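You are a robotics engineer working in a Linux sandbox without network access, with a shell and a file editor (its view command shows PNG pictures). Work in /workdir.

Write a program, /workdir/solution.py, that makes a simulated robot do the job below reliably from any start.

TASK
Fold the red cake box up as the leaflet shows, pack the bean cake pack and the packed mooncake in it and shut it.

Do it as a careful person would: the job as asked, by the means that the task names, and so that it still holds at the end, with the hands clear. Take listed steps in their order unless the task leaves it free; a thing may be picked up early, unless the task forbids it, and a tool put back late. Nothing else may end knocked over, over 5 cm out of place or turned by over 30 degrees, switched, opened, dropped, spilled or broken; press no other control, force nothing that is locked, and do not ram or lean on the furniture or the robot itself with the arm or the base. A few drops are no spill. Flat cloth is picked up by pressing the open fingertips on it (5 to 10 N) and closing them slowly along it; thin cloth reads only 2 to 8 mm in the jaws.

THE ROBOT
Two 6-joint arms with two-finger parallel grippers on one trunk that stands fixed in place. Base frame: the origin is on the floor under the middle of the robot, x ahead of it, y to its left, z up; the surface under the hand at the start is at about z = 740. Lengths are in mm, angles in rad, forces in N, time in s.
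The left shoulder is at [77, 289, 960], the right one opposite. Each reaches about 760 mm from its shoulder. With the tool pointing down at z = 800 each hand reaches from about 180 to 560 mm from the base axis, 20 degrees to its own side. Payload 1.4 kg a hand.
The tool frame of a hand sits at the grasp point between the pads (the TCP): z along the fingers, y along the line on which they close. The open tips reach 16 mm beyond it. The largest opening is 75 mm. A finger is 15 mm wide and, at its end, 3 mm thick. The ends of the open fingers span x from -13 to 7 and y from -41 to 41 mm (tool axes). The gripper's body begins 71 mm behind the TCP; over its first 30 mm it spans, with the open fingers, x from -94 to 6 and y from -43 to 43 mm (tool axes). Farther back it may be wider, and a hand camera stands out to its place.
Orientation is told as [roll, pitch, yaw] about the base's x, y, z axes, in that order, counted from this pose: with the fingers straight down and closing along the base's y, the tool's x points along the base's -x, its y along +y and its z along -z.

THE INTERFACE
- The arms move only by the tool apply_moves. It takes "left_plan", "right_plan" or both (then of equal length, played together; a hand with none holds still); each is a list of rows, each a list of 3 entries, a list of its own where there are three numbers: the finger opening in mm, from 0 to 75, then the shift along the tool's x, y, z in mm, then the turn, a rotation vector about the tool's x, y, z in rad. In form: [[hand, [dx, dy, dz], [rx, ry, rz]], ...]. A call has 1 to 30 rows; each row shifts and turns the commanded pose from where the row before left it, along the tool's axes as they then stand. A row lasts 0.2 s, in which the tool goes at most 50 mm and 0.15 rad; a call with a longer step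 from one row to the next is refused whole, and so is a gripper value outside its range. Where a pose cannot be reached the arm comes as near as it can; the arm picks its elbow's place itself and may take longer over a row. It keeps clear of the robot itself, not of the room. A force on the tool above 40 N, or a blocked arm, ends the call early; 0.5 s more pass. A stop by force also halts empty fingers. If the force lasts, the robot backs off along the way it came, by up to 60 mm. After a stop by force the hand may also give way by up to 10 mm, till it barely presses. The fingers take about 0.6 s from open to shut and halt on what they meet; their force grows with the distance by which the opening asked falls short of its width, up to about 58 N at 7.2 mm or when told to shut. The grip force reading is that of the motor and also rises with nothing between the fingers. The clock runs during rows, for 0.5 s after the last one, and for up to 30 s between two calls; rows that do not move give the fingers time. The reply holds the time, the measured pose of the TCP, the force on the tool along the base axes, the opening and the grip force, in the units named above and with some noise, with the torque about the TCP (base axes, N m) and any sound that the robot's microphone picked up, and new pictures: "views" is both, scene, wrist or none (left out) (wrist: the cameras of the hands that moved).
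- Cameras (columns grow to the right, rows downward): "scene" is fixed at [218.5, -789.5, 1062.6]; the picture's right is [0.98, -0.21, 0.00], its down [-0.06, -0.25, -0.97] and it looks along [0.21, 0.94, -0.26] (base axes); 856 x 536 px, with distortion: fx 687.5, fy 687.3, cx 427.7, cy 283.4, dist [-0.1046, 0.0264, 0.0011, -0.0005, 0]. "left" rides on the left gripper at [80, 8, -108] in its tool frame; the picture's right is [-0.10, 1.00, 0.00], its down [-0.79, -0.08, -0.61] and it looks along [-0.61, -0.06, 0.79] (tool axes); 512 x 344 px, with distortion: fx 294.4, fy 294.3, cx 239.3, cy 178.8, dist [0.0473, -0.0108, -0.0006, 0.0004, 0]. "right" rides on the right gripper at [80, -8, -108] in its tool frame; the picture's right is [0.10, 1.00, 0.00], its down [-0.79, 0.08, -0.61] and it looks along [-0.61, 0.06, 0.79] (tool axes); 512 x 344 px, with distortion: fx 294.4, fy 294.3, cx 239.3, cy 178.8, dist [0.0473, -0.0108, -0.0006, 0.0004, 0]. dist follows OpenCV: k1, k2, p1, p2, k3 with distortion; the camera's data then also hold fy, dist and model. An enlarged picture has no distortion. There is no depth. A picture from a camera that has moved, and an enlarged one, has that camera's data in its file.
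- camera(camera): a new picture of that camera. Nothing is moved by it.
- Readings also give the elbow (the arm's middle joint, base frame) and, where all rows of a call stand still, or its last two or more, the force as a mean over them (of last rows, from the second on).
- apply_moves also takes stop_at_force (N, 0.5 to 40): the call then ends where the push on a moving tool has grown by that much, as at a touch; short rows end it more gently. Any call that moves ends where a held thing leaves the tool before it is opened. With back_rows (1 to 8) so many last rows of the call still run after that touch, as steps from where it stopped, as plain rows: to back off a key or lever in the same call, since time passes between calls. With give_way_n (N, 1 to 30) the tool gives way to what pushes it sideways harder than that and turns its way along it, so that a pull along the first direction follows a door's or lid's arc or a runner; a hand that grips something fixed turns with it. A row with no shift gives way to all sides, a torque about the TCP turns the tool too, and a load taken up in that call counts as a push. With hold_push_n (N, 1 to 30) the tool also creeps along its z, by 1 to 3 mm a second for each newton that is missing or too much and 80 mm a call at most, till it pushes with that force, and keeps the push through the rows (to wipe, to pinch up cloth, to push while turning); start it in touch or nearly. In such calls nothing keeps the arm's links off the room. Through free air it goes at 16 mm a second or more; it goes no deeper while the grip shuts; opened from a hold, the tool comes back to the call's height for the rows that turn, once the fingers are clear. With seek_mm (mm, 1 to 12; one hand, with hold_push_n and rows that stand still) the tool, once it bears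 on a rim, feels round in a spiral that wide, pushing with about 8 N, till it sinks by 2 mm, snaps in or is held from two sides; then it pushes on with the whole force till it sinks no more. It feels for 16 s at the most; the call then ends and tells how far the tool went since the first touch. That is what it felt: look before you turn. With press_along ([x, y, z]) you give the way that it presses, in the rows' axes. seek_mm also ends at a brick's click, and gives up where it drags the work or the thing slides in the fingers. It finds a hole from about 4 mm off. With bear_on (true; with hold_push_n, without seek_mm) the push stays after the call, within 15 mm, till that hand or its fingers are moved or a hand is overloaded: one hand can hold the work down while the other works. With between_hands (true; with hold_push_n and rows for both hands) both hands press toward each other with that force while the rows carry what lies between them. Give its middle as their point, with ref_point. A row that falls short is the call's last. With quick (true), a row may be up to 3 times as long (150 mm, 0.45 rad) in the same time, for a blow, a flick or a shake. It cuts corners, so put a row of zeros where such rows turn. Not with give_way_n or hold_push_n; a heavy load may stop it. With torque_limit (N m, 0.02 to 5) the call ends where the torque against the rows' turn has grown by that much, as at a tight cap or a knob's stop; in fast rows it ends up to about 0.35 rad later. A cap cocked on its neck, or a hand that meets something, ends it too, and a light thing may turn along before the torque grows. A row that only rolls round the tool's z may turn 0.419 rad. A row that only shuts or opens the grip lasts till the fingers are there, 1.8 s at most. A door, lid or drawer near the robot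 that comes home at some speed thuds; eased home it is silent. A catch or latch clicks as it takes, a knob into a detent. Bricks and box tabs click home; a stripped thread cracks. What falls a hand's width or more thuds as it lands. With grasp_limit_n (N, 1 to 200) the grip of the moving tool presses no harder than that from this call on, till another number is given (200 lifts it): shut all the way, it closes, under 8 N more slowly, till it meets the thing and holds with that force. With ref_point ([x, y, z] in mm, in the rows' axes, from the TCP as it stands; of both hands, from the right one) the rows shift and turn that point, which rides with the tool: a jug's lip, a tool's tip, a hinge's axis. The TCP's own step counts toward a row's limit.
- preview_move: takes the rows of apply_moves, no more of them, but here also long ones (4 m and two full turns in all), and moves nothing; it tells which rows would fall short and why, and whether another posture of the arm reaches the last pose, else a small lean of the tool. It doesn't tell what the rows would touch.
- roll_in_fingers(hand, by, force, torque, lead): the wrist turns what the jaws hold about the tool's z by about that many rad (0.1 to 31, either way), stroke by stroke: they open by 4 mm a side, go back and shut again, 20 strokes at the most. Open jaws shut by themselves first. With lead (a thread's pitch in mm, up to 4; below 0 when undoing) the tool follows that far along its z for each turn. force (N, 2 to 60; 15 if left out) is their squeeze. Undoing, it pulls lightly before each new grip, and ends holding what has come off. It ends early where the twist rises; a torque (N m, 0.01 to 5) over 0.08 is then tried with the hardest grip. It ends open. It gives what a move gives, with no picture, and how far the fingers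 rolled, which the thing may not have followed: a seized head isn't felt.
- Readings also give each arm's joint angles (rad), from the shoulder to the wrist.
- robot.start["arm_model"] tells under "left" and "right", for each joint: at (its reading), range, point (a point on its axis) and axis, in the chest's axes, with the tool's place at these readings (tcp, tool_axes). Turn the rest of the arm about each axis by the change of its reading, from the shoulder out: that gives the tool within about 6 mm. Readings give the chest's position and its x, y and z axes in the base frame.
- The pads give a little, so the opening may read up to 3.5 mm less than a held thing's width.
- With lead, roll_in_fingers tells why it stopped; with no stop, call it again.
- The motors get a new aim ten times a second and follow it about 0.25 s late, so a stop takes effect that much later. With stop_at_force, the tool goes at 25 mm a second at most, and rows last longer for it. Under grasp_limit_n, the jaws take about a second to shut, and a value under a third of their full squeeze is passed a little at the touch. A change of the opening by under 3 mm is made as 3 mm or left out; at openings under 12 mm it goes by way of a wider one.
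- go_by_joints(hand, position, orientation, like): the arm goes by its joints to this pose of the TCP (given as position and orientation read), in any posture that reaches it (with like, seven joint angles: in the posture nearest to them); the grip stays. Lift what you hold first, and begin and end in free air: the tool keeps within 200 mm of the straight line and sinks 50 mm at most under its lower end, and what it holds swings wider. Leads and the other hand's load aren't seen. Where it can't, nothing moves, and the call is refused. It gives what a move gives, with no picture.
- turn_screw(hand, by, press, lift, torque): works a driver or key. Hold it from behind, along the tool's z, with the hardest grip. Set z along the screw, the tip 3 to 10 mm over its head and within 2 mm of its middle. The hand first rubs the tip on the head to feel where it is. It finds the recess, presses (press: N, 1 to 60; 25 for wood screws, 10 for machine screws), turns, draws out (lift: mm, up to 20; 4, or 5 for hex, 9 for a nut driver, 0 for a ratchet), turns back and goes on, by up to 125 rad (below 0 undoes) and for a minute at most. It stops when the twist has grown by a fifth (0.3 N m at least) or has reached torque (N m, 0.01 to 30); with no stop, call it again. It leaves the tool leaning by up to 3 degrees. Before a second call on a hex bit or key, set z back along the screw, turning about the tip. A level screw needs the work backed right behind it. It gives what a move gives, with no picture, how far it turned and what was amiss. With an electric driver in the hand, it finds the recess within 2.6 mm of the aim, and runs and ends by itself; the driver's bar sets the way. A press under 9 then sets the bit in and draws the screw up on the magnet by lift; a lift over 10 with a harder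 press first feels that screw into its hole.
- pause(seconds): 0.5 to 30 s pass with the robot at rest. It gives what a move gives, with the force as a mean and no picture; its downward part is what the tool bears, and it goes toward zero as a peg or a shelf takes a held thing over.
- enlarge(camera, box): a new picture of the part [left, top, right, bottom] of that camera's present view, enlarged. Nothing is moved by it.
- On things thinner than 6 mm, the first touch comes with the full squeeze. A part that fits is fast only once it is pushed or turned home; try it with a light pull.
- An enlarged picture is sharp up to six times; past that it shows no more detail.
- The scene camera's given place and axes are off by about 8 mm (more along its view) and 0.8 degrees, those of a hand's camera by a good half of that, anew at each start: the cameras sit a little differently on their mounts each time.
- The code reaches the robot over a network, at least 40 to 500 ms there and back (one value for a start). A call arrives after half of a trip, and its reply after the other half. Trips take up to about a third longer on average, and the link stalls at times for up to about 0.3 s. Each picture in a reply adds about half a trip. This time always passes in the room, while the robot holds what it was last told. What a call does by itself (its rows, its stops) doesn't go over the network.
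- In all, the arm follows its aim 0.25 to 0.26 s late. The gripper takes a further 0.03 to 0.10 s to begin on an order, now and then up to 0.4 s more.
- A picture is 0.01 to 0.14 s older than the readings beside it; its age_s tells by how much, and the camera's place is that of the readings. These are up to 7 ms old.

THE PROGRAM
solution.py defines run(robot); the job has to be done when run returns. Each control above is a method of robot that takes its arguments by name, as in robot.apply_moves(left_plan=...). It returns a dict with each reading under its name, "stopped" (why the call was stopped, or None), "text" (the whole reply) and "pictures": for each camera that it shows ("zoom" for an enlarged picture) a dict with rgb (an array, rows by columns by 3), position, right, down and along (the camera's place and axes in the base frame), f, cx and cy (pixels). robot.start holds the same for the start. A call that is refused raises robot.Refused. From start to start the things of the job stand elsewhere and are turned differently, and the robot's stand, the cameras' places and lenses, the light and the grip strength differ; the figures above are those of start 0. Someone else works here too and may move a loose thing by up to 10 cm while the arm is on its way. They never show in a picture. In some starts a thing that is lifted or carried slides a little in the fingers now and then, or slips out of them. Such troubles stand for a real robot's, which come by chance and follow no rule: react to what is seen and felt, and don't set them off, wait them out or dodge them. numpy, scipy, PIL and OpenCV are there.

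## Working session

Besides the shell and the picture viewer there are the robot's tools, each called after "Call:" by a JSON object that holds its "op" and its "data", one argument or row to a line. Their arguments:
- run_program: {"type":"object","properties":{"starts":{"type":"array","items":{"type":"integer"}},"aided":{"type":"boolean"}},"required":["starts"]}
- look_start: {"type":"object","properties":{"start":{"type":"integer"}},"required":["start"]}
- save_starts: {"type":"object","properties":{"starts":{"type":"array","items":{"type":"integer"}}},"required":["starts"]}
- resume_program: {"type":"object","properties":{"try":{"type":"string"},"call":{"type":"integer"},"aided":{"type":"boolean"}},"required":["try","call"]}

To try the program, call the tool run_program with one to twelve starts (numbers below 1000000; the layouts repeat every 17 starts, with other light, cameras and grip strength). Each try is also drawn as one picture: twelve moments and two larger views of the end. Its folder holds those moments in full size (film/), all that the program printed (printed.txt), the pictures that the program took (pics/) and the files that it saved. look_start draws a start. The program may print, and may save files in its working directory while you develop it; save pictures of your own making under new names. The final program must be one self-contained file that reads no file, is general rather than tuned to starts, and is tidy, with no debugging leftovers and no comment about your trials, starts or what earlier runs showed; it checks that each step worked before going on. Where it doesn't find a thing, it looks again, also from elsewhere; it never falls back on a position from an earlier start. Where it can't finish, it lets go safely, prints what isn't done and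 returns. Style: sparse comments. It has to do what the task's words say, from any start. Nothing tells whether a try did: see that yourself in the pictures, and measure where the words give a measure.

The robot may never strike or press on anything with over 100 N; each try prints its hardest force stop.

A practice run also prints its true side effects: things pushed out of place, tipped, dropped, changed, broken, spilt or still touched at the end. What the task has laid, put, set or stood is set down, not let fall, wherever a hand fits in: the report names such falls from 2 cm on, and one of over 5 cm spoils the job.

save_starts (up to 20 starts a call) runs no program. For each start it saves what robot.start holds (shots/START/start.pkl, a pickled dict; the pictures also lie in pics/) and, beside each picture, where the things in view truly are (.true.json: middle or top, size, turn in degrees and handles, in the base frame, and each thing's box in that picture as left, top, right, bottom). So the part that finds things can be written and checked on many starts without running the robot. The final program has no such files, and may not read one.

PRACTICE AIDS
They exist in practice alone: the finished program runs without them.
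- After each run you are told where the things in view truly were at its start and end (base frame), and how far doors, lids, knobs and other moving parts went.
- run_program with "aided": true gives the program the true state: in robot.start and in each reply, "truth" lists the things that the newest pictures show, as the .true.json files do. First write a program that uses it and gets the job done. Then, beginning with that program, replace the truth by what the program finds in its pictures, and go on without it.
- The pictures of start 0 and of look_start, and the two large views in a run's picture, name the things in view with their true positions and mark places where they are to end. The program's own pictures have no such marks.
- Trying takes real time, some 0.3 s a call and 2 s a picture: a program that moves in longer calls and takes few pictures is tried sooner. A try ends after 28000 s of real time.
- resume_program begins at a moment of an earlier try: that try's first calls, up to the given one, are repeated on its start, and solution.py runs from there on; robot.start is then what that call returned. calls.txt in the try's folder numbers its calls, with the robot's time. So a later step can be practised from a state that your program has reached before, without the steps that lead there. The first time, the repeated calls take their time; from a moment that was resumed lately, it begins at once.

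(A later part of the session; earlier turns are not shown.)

```bash
cd /workdir; cat dev/src/e_items.py dev/src/f_shut.py dev/src/g_run.py
```

```text
# ---------------------------------------------------------------- the cakes

def prism(outline, height):
    return np.array([(x, y, z) for x, y in outline for z in (0, height)])


class Cake:
    """`width` is where the jaws take it, `period` the turn after which it looks the same."""

    def __init__(self, name, width, period, brown, *solids):
        self.name, self.width, self.period, self.brown, self.solids = name, width, period, brown, solids

    def outline(self, shot, camera, place):
        mask = np.zeros(shot.rgb.shape[:2], np.uint8)
        for solid in self.solids:
            pixels = shot.project(camera, apply(flat(*place), solid))
            cv2.fillConvexPoly(mask, cv2.convexHull(np.int32(16 * np.clip(pixels, -999, 999))), 1, shift=4)
        return mask

    def sightings(self, shot, camera):
        """Scores and places at which the cake's outline fits a patch of warm colour."""
        r, g, b = np.moveaxis(shot.rgb, 2, 0)
        warm = np.uint8((r - b > 0.04 * (r + b) + 4) & (g - b > 0.025 * (r + g + 12)) & ~is_red(shot.rgb))
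        for operation, size in ((cv2.MORPH_OPEN, 3), (cv2.MORPH_CLOSE, 7)):
            warm = cv2.morphologyEx(warm, operation, np.ones((size, size)))
        vote, brown = np.float32(np.where(warm, 1, is_hand(shot.rgb) - 1.0)), r - g > 0.42 * (r - b)
        for stats, centre in list(zip(*cv2.connectedComponentsWithStats(warm)[2:]))[1:]:
            ray = camera[:3, :3] @ [*(centre - shot.centre) / shot.focal, 1]
            start = camera[:3, 3] + ray * (TABLE + 10 - camera[2, 3]) / min(ray[2], -0.01)
            area = self.outline(shot, camera, [*start[:2], 0]).sum()
            if ray[2] > -0.3 or area < 300 or not 0.5 < stats[cv2.CC_STAT_AREA] / area < 2.6:
                continue

            def cover(place):
                mask = self.outline(shot, camera, place)
                return cv2.mean(vote, mask)[0] * cv2.countNonZero(mask)

            place = max((climb(cover, np.r_[start[:2], yaw]) for yaw in range(0, self.period, 45)), key=cover)
            mask = self.outline(shot, camera, place)
            ring = cv2.dilate(mask, np.ones((13, 13))) > cv2.dilate(mask, np.ones((5, 5)))
            whole = shot.inside(shot.project(camera, apply(flat(*place), self.solids[0])), 0).all()
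            if whole and ((r - b) / (r + b + 12))[mask > 0].mean() > 0.1 and (brown[mask > 0].mean() > 0.33) == self.brown:
                yield vote[mask > 0].mean() - warm[ring].mean(), place


def climb(score, place):
    best = score(place)
    for size in (8, 4, 2, 1, 0.5):
        for _ in range(12):
            value, trial = max(((score(p), p) for p in place + size * np.vstack([np.eye(3), -np.eye(3)]) * [1, 1, 2]), key=lambda t: t[0])
            if value <= best:
                break
            best, place = value, trial
    return place


BEAN = Cake('bean cake pack', 48, 180, False, prism(rectangle(-37.5, 37.5, -24, 24), 20))
MOONCAKE = Cake('packed mooncake', 55, 90, True, prism(rectangle(-26.5, 26.5, -26.5, 26.5), 2),
                prism(22 * np.transpose(cos_sin(np.arange(0, 360, 30))), 18))
LEAN, GENTLE = 25, 6


def see_cake(rig, cake, shots):
    """Glare may hide a part of the cake, so a weaker match will do where it was last seen."""
    last = rig.cakes.get(cake, np.zeros(3))
    found = [(score + 0.27 * (np.linalg.norm(place[:2] - last[:2]) < 25), place)
             for shot in shots for score, place in cake.sightings(shot, rig.belief.camera(shot)[0])]
    score, place = max(found, key=lambda seen: seen[0], default=(0, None))
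    if score > 0.62:
        rig.cakes[cake] = place
    return score > 0.62


def in_box(rig, cake):
    """The cake's place in the box's frame, or None if it lies outside."""
    place = offset_to(rig, rig.cakes[cake])
    return place if rig.locked and (np.abs(place[:2]) < [60, 80]).all() else None


def look_down(rig, x, y):
    """Beside the standing lid, the hand keeps to the front."""
    near_lid = [v > -200 for v in (rig.planned(RIGHT)[1, 3], y - rig.belief.place[1])]
    x = np.clip(x, 330, rig.belief.place[0] - 20 if rig.locked and near_lid[1] else 480)
    M = inv(rig.box) @ flat(x, y, 0) @ viewing(RIGHT, 0, 10, 0, (0, 0, 0), 320)
    via = [pose(-100, -200, M[2, 3], 0, 5)] if rig.locked and near_lid[0] != near_lid[1] else []
    rig.go({RIGHT: via + [Way(M, opening=75), Way()], LEFT: inv(rig.box) @ flat(330, 300, 0) @ pose(0, 0, 220, -30)})
    return rig.shoot([RIGHT])


def locate(rig, cake):
    last, box = [rig.cakes[cake][:2]] if cake in rig.cakes else [], rig.belief.place[:2]
    for x, y in last + [box - [0, 0 if rig.locked else 200], (330, -100), (480, -150), (480, -330), (330, -330), (400, -230)]:
        with suppress(Stopped):
            if see_cake(rig, cake, look_down(rig, x, y)):
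                return
    raise Trouble(f'the {cake.name} is not to be found')


def grasp(rig, place, lean, z=0):
    return inv(rig.box) @ flat(*place) @ pose(5, 0, z, 0, -lean)


def choose_grasp(rig, cake, leans):
    x, y, yaw = rig.cakes[cake]
    yaws = sorted(np.arange(-110 + (yaw + 110) % cake.period, 130, cake.period), key=lambda yaw: abs(yaw - 10))
    for lean in leans:
        for yaw in yaws:
            M = grasp(rig, (x, y, yaw), lean)
            if rig.reaches(RIGHT, shift(M, z=60), M, shift(M, -8)):
                return M, lean
    return None, None


def release(rig, opening):
    rig.grip(RIGHT, opening)
    rig.grip(RIGHT, opening, 1, grasp_limit_n=200)


def holds(rig, cake):
    return abs(rig.gap(RIGHT) - cake.width) < 5


def take(rig, cake, leans, attempt):
    """Looks again on the way down, since the cake may be moved. Gives the hand's lean and height."""
    def astray():
        seen = see_cake(rig, cake, rig.shoot([RIGHT]))
        u, v, yaw = xy_yaw(inv(flat(*aimed)) @ flat(*rig.cakes[cake]))
        if not seen and not attempt:
            raise Stopped(f'the {cake.name} is out of sight')
        return abs(u) > 14 or abs(v) > 5 or abs((yaw + cake.period / 2) % cake.period - cake.period / 2) > 8

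    for _ in range(5):
        aimed, (M, lean) = rig.cakes[cake], choose_grasp(rig, cake, leans)
        if M is None:
            raise Stopped(f'the {cake.name} is out of reach')
        rig.go({RIGHT: [Way(shift(M, z=np.clip(rig.planned(RIGHT)[2, 3], 38, 80)), opening=75), shift(M, z=38), Way()]})
        if astray():
            continue
        rig.go({RIGHT: [shift(M, z=12), Way()]}, step=8)
        if not astray():
            break
        rig.go({RIGHT: shift(M, z=38)})
    else:
        raise Stopped(f'the {cake.name} does not lie between the fingers')
    rig.go({RIGHT: Way(M, -3 * UP)}, step=6)
    z = rig.tip(RIGHT)[2, 3] + 5
    rig.go({RIGHT: [shift(M, z=z + 1), Way()]})
    for _ in range(5):
        gap = rig.gap(RIGHT)
        rig.grip(RIGHT, 0, grasp_limit_n=GENTLE)
        if gap - rig.gap(RIGHT) < 0.5:
            break
    if not holds(rig, cake):
        raise Stopped(f'the fingers have missed the {cake.name}')
    return lean, z


def carry_cake(rig, cake, ways, M):
    """Sets the cake down at M, or back where it was if the way is barred."""
    home = rig.planned(RIGHT)
    try:
        rig.go({RIGHT: [shift(home, z=32)] + ways + [shift(M, z=14)]}, carrying=True, step=20)
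        rig.go({RIGHT: [M, Way(shift(M, z=-3), -1.5 * UP)]}, carrying=True, step=6)
    except Stopped:
        if holds(rig, cake):
            here = rig.planned(RIGHT)
            rig.go({RIGHT: [shift(here, z=100 - here[2, 3]), shift(home, z=100), shift(home, z=10), home]}, step=15)
        else:
            rig.cakes[cake] = xy_yaw(rig.box @ rig.tip(RIGHT))
        raise
    M = shift(M, z=rig.tip(RIGHT)[2, 3] + 1 - M[2, 3])
    rig.go({RIGHT: M})
    release(rig, cake.width + 9)
    M = M @ frame(origin=[0, 0, -40])
    rig.go({RIGHT: [M, shift(M, -15, 0, 70)]}, step=15)


def bare_table(rig, points):
    """For points on the table's plane: 1 where the first pictures showed its blue, -1 where something else, 0 if unseen."""
    blueness = []
    for shot in rig.table_shots:
        pixels = shot.project(rig.belief.camera(shot)[0], np.dstack([points, np.full(points.shape[:2], TABLE)]))
        rgb = shot.colours(pixels)
        value = (rgb[..., 2] - rgb[..., 0]) / (rgb[..., 2] + rgb[..., 0] + 12)
        blueness.append(np.where(shot.inside(pixels) & ~is_hand(rgb) & ~is_red(rgb), value, np.nan))
    best, worst = np.fmax.reduce(blueness), np.fmin.reduce(blueness)
    blue = (best > 0.5 * np.nanpercentile(best, 75)) & (worst > -0.15)
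    return np.where(np.isnan(best), 0, np.where(blue, 1, -1))


def table_edge(rig):
    x = rig.belief.place[0]
    points = np.moveaxis(np.mgrid[150:x + 100:4, -350:350:10], 0, -1)
    rows = bare_table(rig, points).sum(1)
    return points[np.cumsum(np.r_[0, rows[:-1]]).argmin(), 0, 0]


def free_spot(rig, cake, limit):
    """The nearest bit of bare table to the right of the work."""
    spots = np.mgrid[345:501:15, limit - 25:limit - 190:-15].reshape(2, -1).T
    disc = np.array([(x, y) for x in range(-60, 61, 15) for y in range(-60, 61, 15) if np.hypot(x, y) < 65])
    cost = np.linalg.norm(spots - rig.cakes[cake][:2], axis=1) + 3000 * (bare_table(rig, spots[:, None] + disc) < 1).mean(1)
    for other, place in rig.cakes.items():
        cost += 3000 * (np.linalg.norm(spots - place[:2], axis=1) < 110) * (other is not cake)
    return spots[cost.argmin()]


def draw_out(rig, cake):
    """Feels for the table, then draws a cake that lies too near the trunk outward under a light touch."""
    x, y, _ = rig.cakes[cake]
    if x > 300:
        raise Trouble(f'the {cake.name} is out of reach')
    M = inv(rig.box) @ flat(max(x + 5, 210), y, 0) @ pose(0, 0, 0, 0, 5)
    rig.go({RIGHT: [Way(shift(M, 65, 0, 60), opening=16), shift(M, 65, 0, 20)]})
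    rig.go({RIGHT: Way(shift(M, 65), -3 * UP)}, step=6)
    M = shift(M, z=rig.tip(RIGHT)[2, 3] + 20)
    rig.go({RIGHT: [shift(M, 65, 0, 15), shift(M, z=15)]})
    rig.go({RIGHT: [M, Way(M, -2 * UP), Way(shift(M, 70), np.array([1, 0, -2])), shift(M, 70, 0, 50)]}, step=6)
    rig.cakes[cake][0] += 50


def set_aside(rig, cake, limit):
    """Brings the cake to the right of `limit`, and to where it can be taken as packing needs."""
    def attempt(number):
        leans = (LEAN, 12, 35, 0, -10)
        if choose_grasp(rig, cake, leans)[0] is None:
            return draw_out(rig, cake)
        lean, z = take(rig, cake, leans, number)
        place = [*free_spot(rig, cake, limit), 0]
        M = grasp(rig, place, lean, z)
        carry_cake(rig, cake, [shift(M, z=32)], M)
        rig.cakes[cake] = np.array(place)

    def handy():
        locate(rig, cake)
        return in_box(rig, cake) is not None or rig.cakes[cake][1] < limit and choose_grasp(rig, cake, [LEAN])[0] is not None

    ensure(rig, f'setting the {cake.name} aside', handy, attempt, 5)


def pack(rig, cake, v):
    def attempt(number):
        z = take(rig, cake, [LEAN], number)[1] + 3
        ways = [pose(u, v, z + up, 0, -LEAN) for u, v, up in ((-16, -185, 32), (-16, -170, 95), (-16, v, 95), (-3, v, 55))]
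        carry_cake(rig, cake, ways, pose(9, v, z, 0, -LEAN))
        rig.cakes[cake] = xy_yaw(rig.box @ flat(4, v, 0, 0))

    def packed():
        set_aside(rig, cake, rig.belief.place[1] - 170)
        return in_box(rig, cake) is not None

    ensure(rig, f'packing the {cake.name}', packed, attempt, 5)


def make_room(rig, side):
    """Pushes the bean cake pack toward a side wall, but short of where the lid's wing comes down. Gives its inner edge."""
    def span():
        return side * apply(flat(*offset_to(rig, rig.cakes[BEAN]), 0), BEAN.solids[0])[:, 1]

    def attempt(_):
        u, v, _ = offset_to(rig, rig.cakes[BEAN])
        first, last = (pose(np.clip(u, -15, 9), side * v, 13, 0, -LEAN) for v in (span().min() - 12, 65 - np.ptp(span())))
        rig.go({RIGHT: [Way(shift(first, -25, 0, 95), opening=0), shift(first, -12, 0, 50), first]}, step=15)
        rig.go({RIGHT: [Way(last, np.array([0, side, 0])), Way(), shift(last, 0, -10 * side, 3)]}, step=4)
        rig.go({RIGHT: [shift(last, -12, -10 * side, 50), shift(last, -25, -10 * side, 95)]}, step=15)
        locate(rig, BEAN)

    ensure(rig, 'making room in the box', lambda: span().min() > 7 or span().max() > 65, attempt)
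    return span().min()


def pack_cakes(rig):
    pack(rig, BEAN, 18)
    side = LEFT if in_box(rig, BEAN)[1] > -20 else RIGHT
    edge = make_room(rig, side)
    look(rig)
    pack(rig, MOONCAKE, side * np.clip(edge - 38, -30, -20))
    rig.belief.loosen(5, 0.3)
    look(rig)


# ---------------------------------------------------------------- shutting

def fold_wing(rig, s, attempt):
    hold_box(rig, -s)
    name, lid = HAND[s] + ' wing', rig.belief['lid']
    turns = [(35, -15, -58), (38, -22, -62), (36, -38, -68), (38, -45, -68)]

    def arc(angle, clear=0, force=0, r=44, up=0):
        swing = np.interp(angle, [0, 12, 45, 80, 160], [0, 15, 13, 2, -12]) * (force > 0)
        clear += np.interp(angle, [0, 45, 100], [16, 8, 4])
        u, v, z = spot({'back': 89, 'lid': lid + swing, name: angle}, name, 183, s * (77 + r), -clear)
        c, sn = cos_sin(np.interp(angle, [0, 10, 25, 60, 90, 180], [10, 45, 65, 75, 90, 180]))
        return Way(sided(s, u, s * v, z + up, *lookup(angle, [0, 60, 120, 165], turns)), -force * np.array([c, s * sn, 0]), 0)

    via = sided(s, 0, 200, 150, 10, -10, -35)
    rig.go({s: [via, arc(0, r=110, up=30), arc(0, 12, r=90), arc(0, 12)]})
    angles = [0, 6, 12, 20, *range(30, 166, 15)]
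    rig.work(s, [arc(a, force=np.interp(a, [0, 15, 90, 150], [1, 2.5, 2.5, 4])) for a in angles], 8, step=10)
    beyond = 14 + 8 * attempt
    rig.work(s, Way(shift(rig.planned(s), beyond, -3 * s, -beyond / 3), np.array([5, -s, 0])), 8, step=6)
    rig.go({s: [arc(a) for a in range(130, 69, -15)] + [arc(70, 20), arc(70, 55, up=20), via]}, step=15)
    rig.belief.expect({name: (75, 30), 'lid': (lid, 8)})
    rig.belief.loosen(5, 0.5)
    look(rig, name, 'lid')


def across(u, z, tilt, v, lean):
    """The left hand with its jaws closing along u; tilt leans the wrist toward the front."""
    return frame(turn([0, -tilt * DEG, 0]), [u, v, z]) @ leaning(LEFT, 0, 0, 0, lean)


def fold_tuck(rig, attempt):
    let_go(rig)
    start, bent = rig.belief['lid'], rig.belief['tuck']

    def at(lid, tuck, opening, r=24, force=0):
        u, _, z = spot({'back': 89, 'lid': lid, 'tuck': tuck}, 'tuck', 249.5 + r, 0)
        return Way(across(u, z, lid + tuck, 36, 30), -force * UP, opening)

    rig.go({LEFT: [pose(0, 170, 280, -60, -15), at(start, bent, 70, 85), at(start, bent, 70)]}, step=20)
    rig.grip(LEFT, 0)
    if 0.5 < rig.gap(LEFT) < 7:
        rig.go({LEFT: [at(-2, angle, 0, force=4) for angle in np.linspace(bent + 5, 80, 4)] + [at(-4, 96 + 4 * attempt, 0, force=4)]})
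        rig.go({LEFT: [at(0, 70, 0, force=4), at(0, 50, 0, force=2), at(0, 48, 0)]})
        start, bent = 0, 48
    rig.go({LEFT: [Way(opening=30)] * 2 + [at(start, bent, 30, 85), pose(-40, 170, 280, -60, -15)]})
    rig.belief.expect({'tuck': (bent, 18), 'lid': (start, 6)})
    rig.belief.loosen(6, 0.5)
    look(rig, 'tuck', 'lid')


def close_lid(rig):
    """The jaws straddle the lid's front edge: one finger bends the tuck flap in, the other brings the lid down."""
    def straddle(lid, tuck, tilt=0, force=0, opening=None, up=0):
        F = fold({'back': 89, 'lid': lid, 'tuck': tuck})
        low, ridge, normal = apply(F['tuck'], [287.5, 0, -1.5])[::2], apply(F['lid'], [249.5, 0, -1.5])[::2], F['lid'][[0, 2], 2]
        jaws = np.array(cos_sin(tilt))
        opening = opening or min(75, (ridge - low) @ normal / (jaws @ normal))
        return Way(shift(across(*(low + jaws * opening / 2), tilt, 20, 12), z=up), -force * UP, opening)

    def on_lid(lid, force, tilt=0, up=0):
        at = spot({'back': 89, 'lid': lid}, 'lid', 219.5, 0, -1.5)[::2] - 38 * np.array(cos_sin(tilt))
        return Way(shift(across(*at, tilt, 20, 12), z=up), -force * UP, 75)

    lid, tuck = rig.belief['lid'], rig.belief['tuck']
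    rig.go({LEFT: [pose(-20, 150, 290, -70, -15), straddle(lid, tuck, 10, 0, 75, 45), straddle(lid, tuck, 0, 0, 75, 14)]})
    rig.go({LEFT: [straddle(lid, tuck, 0, 0, 75), straddle(max(lid, 8), max(tuck, 75), 0, 2, 75), straddle(max(lid, 14), 95, 0, 3, 75),
                   straddle(max(lid, 20), 115, 0, 3, 58), straddle(max(lid, 25), 138, 0, 3)]}, step=8, smooth=True)
    rig.belief.expect({'lid': (max(lid, 25), 5), 'tuck': (125, 6)})
    rig.belief.loosen(8, 0.5)
    rig.glance(RIGHT, otherwise={'lid': (max(lid, 15), 10), 'tuck': (55, 15)})
    if rig.belief['tuck'] < 100:
        rig.belief.expect({'lid': (lid, 10), 'tuck': (55, 20)})
        raise Stopped('the finger has slipped off the tuck flap')
    rig.go({LEFT: [straddle(max(lid, 35), 138, 3, 3), straddle(max(lid, 45), 138, 12, 3), straddle(55, 138, 20, 3), straddle(62, 134, 24, 3),
                   straddle(68, 124, 24, 3), on_lid(71, 2, 8), on_lid(80, 3), on_lid(88, 3), on_lid(90, 10)]}, step=8, smooth=True)
    rig.go({LEFT: [on_lid(90, 0), on_lid(90, 0, up=80)]})
    rig.belief.expect({'lid': (90, 5), 'tuck': (90, 2), 'left wing': (90, 2), 'right wing': (90, 2)})
    rig.belief.loosen(15, 0.5)
    look(rig, 'lid', otherwise={'lid': (35, 18), 'tuck': (60, 15)})


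def shut_box(rig):
    belief = rig.belief

    def attempt(_):
        for s in (RIGHT, LEFT):
            ensure(rig, f'folding the {HAND[s]} wing', lambda: belief[HAND[s] + ' wing'] > 85, lambda n: fold_wing(rig, s, n))
        ensure(rig, 'bending the tuck flap', lambda: belief['tuck'] > 35, lambda n: fold_tuck(rig, n))
        let_go(rig)
        close_lid(rig)

    ensure(rig, 'shutting the lid', lambda: belief['lid'] > 80, attempt)


# ---------------------------------------------------------------- the job

def work_places(rig):
    """Where the box stands for each stage: within reach, on the table, and short of the leaflet."""
    (x, y, _), edge = rig.belief.place, table_edge(rig)
    y, built = np.clip(y, 100, 135), max(edge + 90, 400)
    near = min(max(x, min(x + 20, 260)), max(320, edge + 50))
    return (near, y, 0), (max(370, edge + 142), y, 0), (max(built, 414), 115, 0), (built, 60, 0)


def prepare(rig):
    shots = survey(rig)
    rig.table_shots = shots
    rig.places = work_places(rig)
    for cake in (BEAN, MOONCAKE):
        see_cake(rig, cake, shots)
    for cake in (BEAN, MOONCAKE):
        set_aside(rig, cake, rig.places[2][1] - 335)
    look(rig)
    drag_blank(rig, rig.places[0])
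    calibrate(rig)


def run(robot):
    rig = Rig(robot)
    steps = {'making room for the work': prepare, 'folding the box': fold_box, 'packing the cakes': pack_cakes, 'shutting the box': shut_box}
    for k, step in enumerate(steps.values()):
        try:
            step(rig)
        except (Trouble, robot.Refused) as trouble:
            print(f'Gave up ({trouble}). Not done: {", ".join(list(steps)[k:])}.')
            back_off(rig)
            return
    print('The box is folded, packed and shut.')
```

```bash
cd /workdir; cat dev/wrap.py; cat dev/mk.py; cat dev/ed.py; cat dev/lg.sh; cat dev/plan.txt; cat dev/mv.py; nproc; free -g
```

```text
"""dev wrapper: counts calls, logs estimate vs truth, saves shots and checkpoints"""
import sys,os,pickle,glob,traceback,time,copy
import main
from main import *
np.set_printoptions(precision=1,suppress=True,linewidth=200)
TR={'front wall':'front','back wall':'back','lid':'lid','tuck flap':'tuck'}
for w in('left','right'): TR.update({w+' front ear':w+' front ear',w+' back ear':w+' back ear',w+' lid wing':w+' wing',w+' outer wall':w+' outer',w+' wall top':w+' top',w+' inner wall':w+' inner'})
def short(n): return n if ' ' not in n else n[0]+(''.join(x[0] for x in n.split()[1:]) if 'ear' in n else n.split()[1][:3])
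class G: n=0;truth={};log=None;k=0;rig=None;t=0;mock=False;watch=();views='scene'
def where(n=3): return '>'.join([f.name for f in traceback.extract_stack() if f.filename.endswith('main.py') and f.name not in('<lambda>','ensure','held','go','work','send','fold_box','run','build_side','attempt','shut_box')][-n:])
def log(*a):
    print(G.n,*a,file=G.log,flush=True)
class Proxy:
    def __init__(s,r): s.r=r;s.start=r.start;s.Refused=r.Refused
    def __getattr__(s,k):
        def f(**kw):
            w=k=='apply_moves' and not G.mock and any(x in where(9) for x in G.watch) and 'look' not in where() and 'hold_box' not in where() and 'let_go' not in where()
            if w: kw['views']=G.views
            r=getattr(s.r,k)(**kw);G.n+=1;G.t=r.get('time',G.t)
            if k=='apply_moves':
                G.truth={}
                if r.get('heard') or r['stopped'] or any('out of reach' in x for x in r): log('   !!',where(),r.get('heard'),r['stopped'],[f'{a} {b}' for a,b in r.items() if 'out of reach' in a])
                odd={a:b for a,b in r.items() if not a.startswith(('left_','right_','chest')) and 'allow a turn' not in a and a not in('time','stopped','text','pictures','truth','heard') and 'out of reach' not in a}
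                if odd: log('   ??',where(),odd)
                G.text=r['text']
            G.truth.update({t['name']:t for t in r.get('truth',[])})
            if w: log('   w',where(),*[f'{short(n)}:{a:.0f}' for n,a in true_angles(G.truth).items() if abs(a)>2.5 and (abs(a-90)>3 or n in('lid','tuck') or 'wing' in n)],*[f"{n[:4]}{np.round(t['centre']).astype(int).tolist()}y{t['yaw']:.0f}t{t['tilt']:.0f}" for n,t in G.truth.items() if n in('red cake box','bean cake pack','packed mooncake')])
            return r
        return f
def true_angles(T): return {TR[n[13:]]:t['now'] for n,t in T.items() if 'now' in t and n[13:] in TR}
def report(b,T):
    t=T.get('red cake box');A=true_angles(T);o=f'{b.place.round()}'
    if t:
        o+=f" d{(b.place-[*t['centre'][:2],(t['yaw']+270)%360-180]).round()}"+(f" tilt{t['tilt']}" if t['tilt'] else '')
    if abs(b.x[TILT])>1.5: o+=f' T{b.x[TILT]:.0f}'
    o=o.replace('.','')
    for n in CREASES:
        e=b[n];a=A.get(n)
        if abs(e)>2.5 or (a and abs(a)>2.5): o+=f' {short(n)}:{e:.0f}'+(f'~{b.sd(n):.0f}' if b.sd(n)>2 else '')+('?' if a is None else f'({a:.0f})' if abs(a-e)>2.5 else '')
    return o
_see=Belief.see
def see(b,shots,*a,**k):
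    pre=b.x.copy(),b.P.astype(np.float64).copy(),dict(b.last_q);t=time.time();ok=_see(b,shots,*a,**k);G.k+=1
    S=[]
    for s in shots: c=copy.copy(s);c.rgb=cv2.imencode('.png',s.rgb.round().clip(0,255).astype(np.uint8))[1];S.append(c)
    pickle.dump(dict(fixed=set(b.fixed),pre=pre,post=b.x,shots=S,a=a,k=k,truth=G.truth,where=where(),ok=ok,n=G.n),open(f'see_{G.n:04d}_{G.k:03d}.pkl','wb'))
    h,d,_=np.sum(b.support(shots,b.x),1)
    log(where(),''.join(HAND[s.s][0] for s in shots),'' if ok else 'NO',f'{h:.0f}/{d:.0f}',report(b,G.truth),f'{time.time()-t:.0f}s');return ok
_see_cake=main.see_cake
def see_cake_(rig,cake,shots):
    ok=_see_cake(rig,cake,shots);t=G.truth.get(cake.name);p=rig.cakes.get(cake)
    if G.mock: return ok
    L=[f'{sc:.2f}' for s in shots for sc,_ in cake.sightings(s,rig.belief.camera(s)[0]) if sc>.4]
    log(where(),cake.name[:4],L,'NO' if not ok else f'{p.round()} box{offset_to(rig,p).round()}',f"d{(p[:2]-t['centre'][:2]).round()} {(p[2]-t['yaw']+cake.period/2)%cake.period-cake.period/2:.0f}" if t and ok else t and t['centre'],f"tilt{t['tilt']} z{t['centre'][2]}" if t and (t['tilt'] or t['centre'][2]>756) else '')
    S=[]
    for s in shots: c=copy.copy(s);c.rgb=cv2.imencode('.png',s.rgb.round().clip(0,255).astype(np.uint8))[1];S.append((c,rig.belief.camera(s)[0]))
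    pickle.dump(dict(shots=S,cake=cake.name,truth=t),open(f'cake_{G.n:04d}_{cake.name[0]}.pkl','wb'));return ok
_look=main.look
def look_(rig,*c,**k):
    r=_look(rig,*c,**k);checkpoint(rig);return r
def checkpoint(rig):
    if G.mock: return
    d={k:v for k,v in rig.__dict__.items() if k!='robot'};d['reply']={k:v for k,v in rig.reply.items() if k not in('pictures',)}
    d['cakes']={c.name:p for c,p in rig.cakes.items()}
    if d.pop('table_shots'):
        if not os.path.exists('table.pkl'): pickle.dump(rig.table_shots,open('table.pkl','wb'))
        d['table']=os.path.basename(os.getcwd())
    pickle.dump(d,open(f'ck_{G.n:04d}.pkl','wb'))
_go=Rig.go
def go(rig,ways,*a,**k):
    try: _go(rig,ways,*a,**k)
    finally:
        if not G.mock: print(G.n,where(),*[f'{HAND[s][0]}{rig.tip(s)[:3,3].round()} w{rig.planned(s)[:3,3].round()} F{-rig.box[:3,:3].T@rig.reply[HAND[s]+"_force"]} o{rig.gap(s)}' for s in ways],file=G.moves,flush=True)
def load(robot,ck):
    run,n=ck;f=glob.glob(f'/workdir/runs/{run}*/ck_{n:04d}.pkl')[0]
    rig=Rig.__new__(Rig);rig.__dict__.update(pickle.load(open(f,'rb')));rig.robot=robot;G.n=n
    if not hasattr(rig.belief,'fixed'): rig.belief.fixed=set()
    rig.cakes={c:rig.__dict__.get('cakes',{})[c.name] for c in (BEAN,MOONCAKE) if c.name in rig.__dict__.get('cakes',{})}
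    rig.table_shots=[];rig.__dict__.setdefault('adrift',{1,-1})
    if hasattr(rig,'table'): rig.table_shots=pickle.load(open(f'/workdir/runs/{rig.table}/table.pkl','rb'))
    d=max(np.abs(np.subtract(rig.reply[h+'_position'],robot.start[h+'_position'])).max() for h in HAND.values() if h+'_position' in robot.start) if 'left_position' in robot.start and not G.mock else 0
    if d>3: print('replay differs',d)
    return rig
def run(robot,plan,ck=None):
    G.log=open('log.txt','w');G.moves=open('moves.txt','w');G.n=G.k=0;t=time.time()
    if not G.mock: Belief.see=see
    main.wrap_tell=(lambda *a:0) if G.mock else tell;main.look=look_;main.see_cake=see_cake_;Rig.go=go;robot=Proxy(robot)
    rig=G.rig=load(robot,ck) if ck else Rig(robot)
    if not G.mock: pickle.dump(rig.belief,open('belief0.pkl','wb'))
    try: plan(rig)
    except Trouble as e: print('TROUBLE',e,[f.name for f in traceback.extract_tb(e.__traceback__)][2:])
    print('calls',G.n,'t',G.t,'real',round(time.time()-t))
def tell(rig,t,*cams):
    for c in cams or ('scene',): rig.robot.camera(camera=c)
    T=G.truth['red cake box'];A=true_angles(G.truth)
    log(t,T['centre'],T['yaw'],T['tilt'],*[f'{short(n)}:{a:.0f}' for n,a in A.items() if n in('lid','tuck') or 'wing' in n],*[f'{HAND[s][0]}{rig.tip(s)[:3,3].round()} w{rig.planned(s)[:3,3].round()} F{-rig.box[:3,:3].T@rig.reply[HAND[s]+"_force"]} o{rig.gap(s)}' for s in HAND if np.abs(rig.tip(s)[1,3])<150])
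"""python3 dev/mk.py [RUN CALL] ['plan body'] : writes a dev solution.py"""
import sys,os
os.system('sh /workdir/dev/build.sh');a=sys.argv[1:]
ck=(a[0],int(a[1])) if a and a[0][:3].isdigit() else None
body=a[-1] if a and not a[-1].isdigit() else open('/workdir/dev/plan.txt').read()
open('/workdir/solution.py','w').write("import sys; sys.path.insert(0,'/workdir/dev')\nimport wrap,main\nfrom main import *\nlook=wrap.look_\ndef plan(rig):\n"+''.join('    '+l+'\n' for l in body.strip('\n').split('\n'))+f"def run(robot): wrap.run(robot,plan,{ck})\n")
import re,os
os.chdir('/workdir')
A='dev/src/a_geom.py';B='dev/src/b_see.py';C='dev/src/c_move.py';D='dev/src/d_fold.py';I='dev/src/e_items.py';F='dev/src/f_shut.py';R='dev/src/g_run.py';W='dev/wrap.py'
def sub(f,a,b,n=1):
    s=open(f).read();assert s.count(a)>=1,(f,a)
    if n==1: assert s.count(a)==1,('many',f,a)
    open(f,'w').write(s.replace(a,b))
def fn(f,name,new):
    """replace a top-level function or a method"""
    s=open(f).read();m=re.search(r'^( *)(def|class) '+name+r'\b',s,re.M);ind=m[1]
    e=re.search(r'\n\n+(?= {0,%d}\S)'%len(ind),s[m.start():]);end=m.start()+e.start() if e else len(s.rstrip('\n'))
    open(f,'w').write(s[:m.start()]+new.strip('\n')+s[end:])
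# compact log of a run: sh dev/lg.sh RUN[_startN] [width]
cat /workdir/runs/$1*/log.txt | grep -v 'calibrate>glance' | sed 's/ [lr][fb]e:\(89\|90\)[^ ]*//g; s/ [lr]\(out\|top\|inn\):\(87\|89\|90\|92\)[^ ]*//g; s/ \(front\|back\):\(89\|90\)?\? / /g;s/ \(front\|back\):\(89\|90\)?\? / /g; s/set_aside>//; s/handy>//; s/>look//; s/prepare>//; s/ 0s$//' | cut -c1-${2:-200}
if not rig.places: prepare(rig);wrap.checkpoint(rig)
if not rig.locked=={1,-1} or rig.holder and not rig.belief['right wing']>50: fold_box(rig)
if not all(c in rig.cakes and in_box(rig,c) is not None for c in (BEAN,MOONCAKE)): pack_cakes(rig)
shut_box(rig)
"""python3 dev/mv.py RUN FROM TO [hand] : compact moves"""
import sys,re,glob
a,b=map(int,sys.argv[2:4]);h=sys.argv[4] if len(sys.argv)>4 else 'lr'
for l in open(glob.glob(f'/workdir/runs/{sys.argv[1]}*/moves.txt')[0]):
    n,w=l.split()[:2]
    if a<=int(n)<=b:
        o=[]
        for m in re.finditer(r'([lr])\[(.*?)\] w\[(.*?)\] F\[(.*?)\] o(\S+)',l):
            p,q,F=[[float(x) for x in m[k].split()] for k in(2,3,4)];j=lambda v:','.join(f'{x:.0f}' for x in v)
            if m[1] in h: o.append(f'{m[1]} {j(q)} d {j(x-y for x,y in zip(p,q))} F {j(F)} o{float(m[5]):.0f}')
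        if o: print(n,w.split('>')[-1],' | '.join(o))
2
               total        used        free      shared  buff/cache   available
Mem:               3           0           3           0           0           3
Swap:              0           0           0
```

```bash
cd /workdir; sh dev/lg.sh 096 220; python3 dev/mv.py 096 0 999 r; echo; grep -n roll_side runs/092_start15/moves.txt | head -1; python3 dev/mv.py 092 198 222 r; echo; python3 dev/mv.py 092 250 300 l | grep roll_side
```

```text
234    w roll_side lfe:-16 rinn:21 rtop:4 lbe:-17 lwin:20 red [405, 110, 742]y-91t0 bean[375, -255, 750]y-1t0
235    w roll_side rtop:10 rinn:30 lfe:-16 rout:63 rbe:84 back:82 lbe:-17 lwin:20 red [405, 110, 742]y-91t0 bean[375, -255, 750]y-1t0
236    w roll_side rtop:62 rinn:48 lfe:-16 back:82 lbe:-17 red [405, 110, 742]y-91t0 bean[375, -255, 750]y-1t0
237    w roll_side rtop:67 lfe:-16 back:83 lbe:-17 lwin:20 red [405, 110, 742]y-91t0 bean[375, -255, 750]y-1t0
238    w roll_side rinn:100 rtop:70 lfe:-16 back:83 lbe:-17 lwin:20 red [405, 109, 742]y-91t0 bean[375, -255, 750]y-1t0
239    w roll_side rinn:98 rtop:68 lfe:-16 back:83 lbe:-17 lwin:20 red [405, 109, 742]y-91t0 bean[375, -255, 750]y-1t0
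240    w roll_side rinn:112 rtop:67 lfe:-16 back:83 lbe:-17 lwin:20 red [406, 109, 742]y-91t0 bean[375, -255, 750]y-1t0
241    w roll_side rinn:121 rtop:59 lfe:-16 back:83 lbe:-17 lwin:20 red [407, 110, 742]y-90t0 bean[375, -255, 750]y-1t0
242    w roll_side>grip rinn:120 rtop:60 lfe:-16 back:83 lbe:-17 lwin:20 red [407, 109, 742]y-90t0 bean[375, -255, 750]y-1t0
243    w roll_side rinn:112 rtop:68 lfe:-16 back:83 lbe:-17 lwin:20 red [407, 109, 741]y-91t0 bean[375, -255, 750]y-1t0
244    w roll_side rinn:112 rtop:68 lfe:-16 back:83 lbe:-17 lwin:20 red [407, 109, 742]y-91t0 bean[375, -255, 750]y-1t0
245    w roll_side>grip rinn:111 rtop:61 lfe:-16 back:83 lbe:-17 lwin:20 red [407, 109, 742]y-91t0 bean[375, -255, 750]y-1t0
246    w roll_side rinn:70 lfe:-16 rtop:38 rout:51 rbe:81 back:83 lbe:-17 red [407, 109, 742]y-90t0 bean[375, -255, 750]y-1t0
247    w roll_side rinn:76 lfe:-16 rtop:40 rout:50 rbe:81 back:83 lbe:-17 red [407, 109, 741]y-90t0 bean[375, -255, 750]y-1t0
248    w roll_side rinn:78 rtop:38 lfe:-16 rout:73 rbe:133 lwin:20 red [407, 109, 741]y-90t0 bean[375, -255, 750]y-1t0
249    w roll_side rinn:70 lfe:-16 rtop:38 rout:51 rbe:85 lbe:-17 red [407, 109, 742]y-90t0 bean[375, -255, 750]y-1t0
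252 roll_side lr  337/390 [399 117   0] d[-8  8  1] tuck:5? lfe:-16 lbe:-18 lwin:22 rfe:91 rbe:82(85) rout:49 rtop:53~11? rinn:56~11(70) 4s
234 roll_side r -22,-245,15 d -6,-2,0 F 2,-1,-2 o0
235 roll_side r -22,-143,69 d -3,2,-1 F 0,2,1 o52
236 roll_side r -22,-89,64 d -5,-1,-8 F 1,4,-7 o52
237 roll_side r -22,-90,54 d -10,-4,-19 F 1,0,-3 o53
238 roll_side r -22,-94,46 d -10,-5,-14 F -0,-3,-5 o48
239 roll_side r -22,-77,32 d -10,-14,-10 F 3,3,-0 o47
240 roll_side r -22,-86,23 d -5,1,1 F 0,-2,2 o15
241 roll_side r -22,-85,24 d -3,1,0 F -2,-3,-1 o8
243 roll_side r -22,-85,10 d -5,1,-5 F -0,-2,-19 o10
244 roll_side r -22,-85,14 d -4,1,-9 F -3,-4,4 o9
246 roll_side r -10,-81,90 d -3,0,-4 F -1,-1,1 o0
247 roll_side r -10,-81,74 d -3,3,3 F -2,-4,-8 o0
248 roll_side r -10,-81,74 d -6,26,-10 F 0,-1,-21 o0
249 roll_side r -10,-91,114 d -8,5,-2 F -1,-2,1 o0
250 look r -70,-187,213 d 1,2,0 F -2,-1,0 o75

121:199 fold_up>roll_side r[ -21. -245.   12.] w[ -22. -244.   15.] F[-0.6 -1.2 -1.1] o0.0
199 roll_side r -22,-244,15 d 1,-1,-3 F -1,-1,-1 o0
200 roll_side r -22,-143,69 d -2,2,0 F 1,2,2 o52
201 roll_side r -22,-89,64 d -2,1,-7 F 1,1,-5 o52
202 roll_side r -22,-90,54 d -6,-2,-14 F 1,0,-6 o52
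203 roll_side r -22,-95,46 d -8,-1,-11 F 0,-4,-5 o47
204 roll_side r -21,-77,33 d -5,-9,-5 F 3,2,-1 o47
206 roll_side r -22,-86,23 d 2,2,7 F -2,-3,1 o15
207 roll_side r -22,-85,24 d 2,2,7 F -2,-3,-1 o8
209 roll_side r -22,-85,10 d -1,1,-4 F 1,-2,-17 o10
210 roll_side r -22,-85,14 d 2,1,-8 F -1,-2,5 o9
212 roll_side r -10,-80,90 d -1,-1,4 F 0,1,0 o0
213 roll_side r -10,-80,74 d -2,-1,-2 F 2,3,-4 o0
214 roll_side r -10,-80,74 d -5,-3,-7 F -0,-0,-22 o0
215 roll_side r -10,-91,114 d 1,-1,-1 F 1,0,1 o0
216 look r -70,-187,213 d 1,-2,1 F 1,1,2 o75
222 look r -70,-187,213 d 0,-3,1 F 2,2,2 o75

263 roll_side l -22,245,15 d -1,4,3 F 3,3,-1 o0
264 roll_side l -22,142,69 d -2,-1,0 F -1,-2,2 o52
265 roll_side l -22,89,64 d -6,2,-9 F -0,0,-5 o52
266 roll_side l -22,90,54 d -8,4,-11 F -0,2,-4 o52
267 roll_side l -22,95,46 d -11,4,-11 F 1,2,-4 o49
268 roll_side l -22,78,31 d -9,8,-4 F 3,-1,-2 o46
270 roll_side l -22,86,23 d 2,4,3 F 0,0,-0 o15
271 roll_side l -22,85,24 d 3,2,3 F -1,-0,-1 o8
273 roll_side l -22,85,10 d 1,1,-3 F -1,1,-15 o10
274 roll_side l -22,85,14 d -1,2,-7 F -1,0,9 o9
276 roll_side l -10,84,90 d -2,2,-1 F 1,-0,0 o0
277 roll_side l -10,84,74 d -2,2,-1 F -0,-1,-3 o0
278 roll_side l -10,84,74 d -3,1,-3 F 1,-1,-24 o0
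279 roll_side l -10,94,114 d 0,3,0 F -1,-0,1 o0
```

```bash
cd /workdir; ls runs/096_start14 runs/096_start14/pics | head -80
```

```text
runs/096_start14:
belief0.pkl
calls.txt
ck_0252.pkl
film
film.png
log.txt
moves.txt
pics
printed.txt
see_0252_001.pkl
solution.py
table.pkl

runs/096_start14/pics:
278_right.json
278_right.png
279_scene.json
279_scene.png
280_scene.json
280_scene.png
281_scene.json
281_scene.png
282_scene.json
282_scene.png
283_scene.json
283_scene.png
284_scene.json
284_scene.png
285_scene.json
285_scene.png
286_scene.json
286_scene.png
287_scene.json
287_scene.png
288_scene.json
288_scene.png
289_scene.json
289_scene.png
290_scene.json
290_scene.png
291_scene.json
291_scene.png
292_scene.json
292_scene.png
293_scene.json
293_scene.png
294_scene.json
294_scene.png
296_left.json
296_left.png
297_right.json
297_right.png
```

```bash
cd /workdir; for r in 093_start14 093_start8 092_start15; do echo == $r; grep -E 'raise_back|raise_front|fold_ear|nudge|bend_side|roll_side|flatten' runs/$r/log.txt | sed 's/>look//; s/tuck:[^ ]* //' | cut -c1-210 | head -18; done
```

```text
== 093_start14
178 raise_front lr  537/695 [379 138  -4] d[-9  6  1] front:84 back:18? lfe:-17 lwin:26? rfe:-17 5s
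195 raise_back lr  441/508 [377 139  -3] d[-10   6   2] front:78? back:87? lfe:-17 lbe:-18? lwin:22 rfe:-17 rbe:-18 12s
211 fold_ear lr  359/429 [397 119   0] d[-8  9  1] front:89 back:77(73) lid:-5(0) lfe:-17 lbe:-18 lwin:22 rfe:-17 rbe:83(79) 3s
217 fold_ear lr  367/418 [395 118   0] d[-10   8   1] front:90 back:76(73) lid:-5(0) lfe:-17 lbe:-18 lwin:22 rfe:92~2(89) rbe:83(79) 2s
220 bend_side>lift_edge>glance r  57/91 [395 119   0] d[-10   9   1] front:90 back:76(73) lid:-5? lfe:-17 lbe:-18 lwin:22? rfe:92~2(89) rbe:82(79) 0s
227 bend_side lr  362/417 [395 119   0] d[-10   9   1] front:90 back:76(73) lid:-5(0) lfe:-16 lbe:-18 lwin:22 rfe:92(89) rbe:82(79) rinn:24~4? 1s
233 nudge_back lr  375/420 [395 118   0] d[-10   8   1] front:90 back:90 lfe:-16 lbe:-18 lwin:22 rfe:91 rbe:82(79) rinn:24~3? 1s
252 roll_side lr  337/383 [398 118   1] d[-9  8  1] front:90 back:89 lid:-3(0) lfe:-16 lbe:-18 lwin:22 rfe:91 rbe:82(85) rout:49? rtop:54~11? rinn:55~11(70) 5s
262    !! roll_side None stopped in row 9 (right hand): the force on the tool passed its limit at 42 N (the readings are from after the stop); the commanded pose is now the measured one []
289    !! roll_side None stopped in row 8 (right hand): the force on the tool passed its limit at 41 N (the readings are from after the stop); the commanded pose is now the measured one []
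316    !! roll_side None stopped in row 8 (right hand): the force on the tool passed its limit at 42 N (the readings are from after the stop); the commanded pose is now the measured one []
== 093_start8
167 raise_front lr  467/537 [368 124  -9] d[-7 -0  0] front:88 back:27? lfe:-36 lwin:27? rfe:-35 3s
188 raise_back lr  399/443 [366 130  -0] d[-7 -3 -0] front:83? back:87? lfe:-36 lbe:-19 lwin:25 rfe:-36 rbe:-20? 11s
204 fold_ear lr  269/308 [399 118  -0] d[-9 -1 -0] front:90 back:74 lfe:-36 lbe:-19 lwin:25 rfe:-36 rbe:87(82) 3s
205    !! fold_ear None None ["right hand out of reach, approached as far as the arm can row 16 (row 16: the arm would meet the robot's body; short by 25.0 mm and 0.0 rad)"]
223    !! fold_ear None None ["right hand out of reach, approached as far as the arm can row 15 (row 15: the arm would meet the robot's body; short by 9.0 mm and 0.0 rad)"]
241    !! fold_ear None None ["right hand out of reach, approached as far as the arm can row 15 (row 15: the arm would meet the robot's body; short by 12.0 mm and 0.0 rad)"]
268 fold_ear lr  241/289 [399 116   0] d[-10  -1   0] front:90 back:73 lfe:-35 lbe:-18 lwin:25 rfe:87~3(84) rbe:86(82) 3s
271 bend_side>lift_edge>glance r  46/57 [399 116   0] d[-10  -1   0] front:90 back:73 lfe:-35 lbe:-18 lwin:25? rfe:87~3(84) rbe:86(82) 0s
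278 bend_side lr  258/297 [400 117   0] d[-9 -0  0] front:90 back:73 lfe:-35 lbe:-18 lwin:25 rfe:87(84) rbe:86(82) rinn:17~4? 1s
284 nudge_back lr  261/302 [400 117   0] d[-9 -0  0] front:90 back:89 lfe:-35 lbe:-18 lwin:25 rfe:87(84) rbe:86(82) rinn:16~3? 1s
291    !! roll_side None stopped in row 6 (right hand): the held thing left the tool; the commanded pose is now the measured one []
295    !! roll_side click, click None []
304 roll_side lr  199/246 [402 117   0] d[-8 -0  0] front:90 back:88 lfe:-35 lbe:-18 lwin:25 rfe:90 rbe:90 rout:90 rtop:92 rinn:87 1s
322 flatten_wing lr  285/379 [402 109  -0] d[-11  -1   1] front:90 back:88 lfe:-35 lbe:-18 lwin:-6 rfe:90? rbe:90 rout:90 rtop:92 rinn:87 5s
328 fold_ear lr  290/366 [402 108  -1] d[-10  -2   0] front:90 back:89 lfe:-35 lbe:84 lwin:-6 rfe:90? rbe:90 rout:90 rtop:92 rinn:87 3s
334 fold_ear lr  278/372 [406 104  -3] d[-10  -1   1] front:91 back:89 lfe:85~3(82) lbe:84 lwin:4~2 rfe:90? rbe:90 rout:90 rtop:92 rinn:87 10s
337 bend_side>lift_edge>glance l  62/88 [406 103  -4] d[-10  -2   0] front:91 back:89 lfe:85~2(82) lbe:84 lwin:4 rfe:90? rbe:90 rout:90 rtop:92 rinn:87 0s
344 bend_side lr  287/385 [407 102  -3] d[-9 -4 -0] front:91 back:89 lfe:84 lbe:84 lwin:4 linn:22~4? rfe:90? rbe:90 rout:90 rtop:92 rinn:87 3s
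== 092_start15
143 fold_up>raise_front lr  481/571 [379  99  -2] d[ -1 -10  -1] tilt1 front:85 back:15? lid:-3? lfe:-16 lbe:0(3) lwin:25? rfe:-17 7s
160 fold_up>raise_back lr  405/448 [376  99  -2] d[-3 -9 -1] front:75? back:88? lfe:-17 lbe:-21? lwin:23 rfe:-16 rbe:-21 24s
176 fold_up>fold_ear lr  330/375 [398 114  -1] d[-3 -8 -1] front:89 back:75 lid:3(0) lfe:-17 lbe:-21 lwin:23 rfe:-16 rbe:90(85) 3s
182 fold_up>fold_ear lr  342/381 [398 113  -1] d[-3 -9 -1] front:89 back:75 lid:3(0) lfe:-17 lbe:-21 lwin:23 rfe:92~3(89) rbe:90(85) 3s
185 bend_side>lift_edge>glance r  72/95 [398 113  -1] d[-3 -9 -1] front:89 back:75 lid:3? lfe:-17 lbe:-21 lwin:23? rfe:92~3(89) rbe:90(85) 0s
192 fold_up>bend_side lr  344/372 [398 114  -1] d[-3 -8 -1] front:89 back:75 lid:3(0) lfe:-17 lbe:-21 lwin:23 rfe:92(89) rbe:90(85) rinn:23~4? 1s
198 fold_up>nudge_back lr  357/389 [398 114  -1] d[-3 -8 -1] front:89 back:91 lid:3 lfe:-17 lbe:-21 lwin:23 rfe:91 rbe:90(85) rinn:23~3? 1s
205    !! fold_up>roll_side None stopped in row 6 (right hand): the held thing left the tool; the commanded pose is now the measured one []
209    !! fold_up>roll_side click, click None []
218 fold_up>roll_side lr  349/400 [401 113  -0] d[ -2 -10  -0] front:90 back:88 lfe:-17 lbe:-21 lwin:23 rfe:90 rbe:90? rout:90 rtop:92(95) rinn:87 1s
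236 fold_up>flatten_wing lr  343/452 [401 110  -1] d[-5 -8 -1] front:90 back:88 lfe:-17 lbe:-21? lwin:-9(-4) rfe:90 rbe:90 rout:90 rtop:92 rinn:87 2s
242 fold_up>fold_ear lr  349/452 [402 109  -1] d[-3 -9 -1] front:90 back:89 lfe:-17 lbe:85(81) lwin:-8? rfe:90 rbe:90 rout:90 rtop:92 rinn:87 3s
248 fold_up>fold_ear lr  360/437 [403 104  -3] d[-5 -9 -0] front:91 back:89 lfe:82~2(78) lbe:85(81) rfe:90 rbe:90 rout:90 rtop:92 rinn:87 8s
251 bend_side>lift_edge>glance l  59/77 [404 104  -3] d[ -4 -10  -1] front:91 back:89 lfe:81~2(78) lbe:85(81) lwin:3? rfe:90 rbe:90 rout:90 rtop:92 rinn:87 0s
258 fold_up>bend_side lr  365/431 [404 102  -3] d[ -4 -12  -1] front:91 back:89 lfe:81 lbe:85(81) lwin:3 linn:25~4? rfe:90 rbe:90 rout:90 rtop:92 rinn:87 1s
269    !! fold_up>roll_side None stopped in row 6 (left hand): the held thing left the tool; the commanded pose is now the measured one []
273    !! fold_up>roll_side click, click None []
282 fold_up>roll_side lr  343/452 [400 120   2] d[ -4 -10  -1] front:90 back:89 lfe:90 lbe:90? lout:90? ltop:92 linn:87 rfe:90 rbe:90 rout:90 rtop:92 rinn:87 1s
```

```bash
cd /workdir; python3 - <<'E'
import cv2,numpy as np
ims=[cv2.imread(f'runs/096_start14/pics/{n}_scene.png') for n in (279,280,281,282)]
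print(ims[0].shape)
c=[cv2.resize(i[130:400,330:600],None,fx=2,fy=2,interpolation=cv2.INTER_CUBIC) for i in ims]
cv2.imwrite('/tmp/a.png',np.vstack([np.hstack(c[:2]),np.hstack(c[2:])]))
E
```

```text
(536, 856, 3)
```

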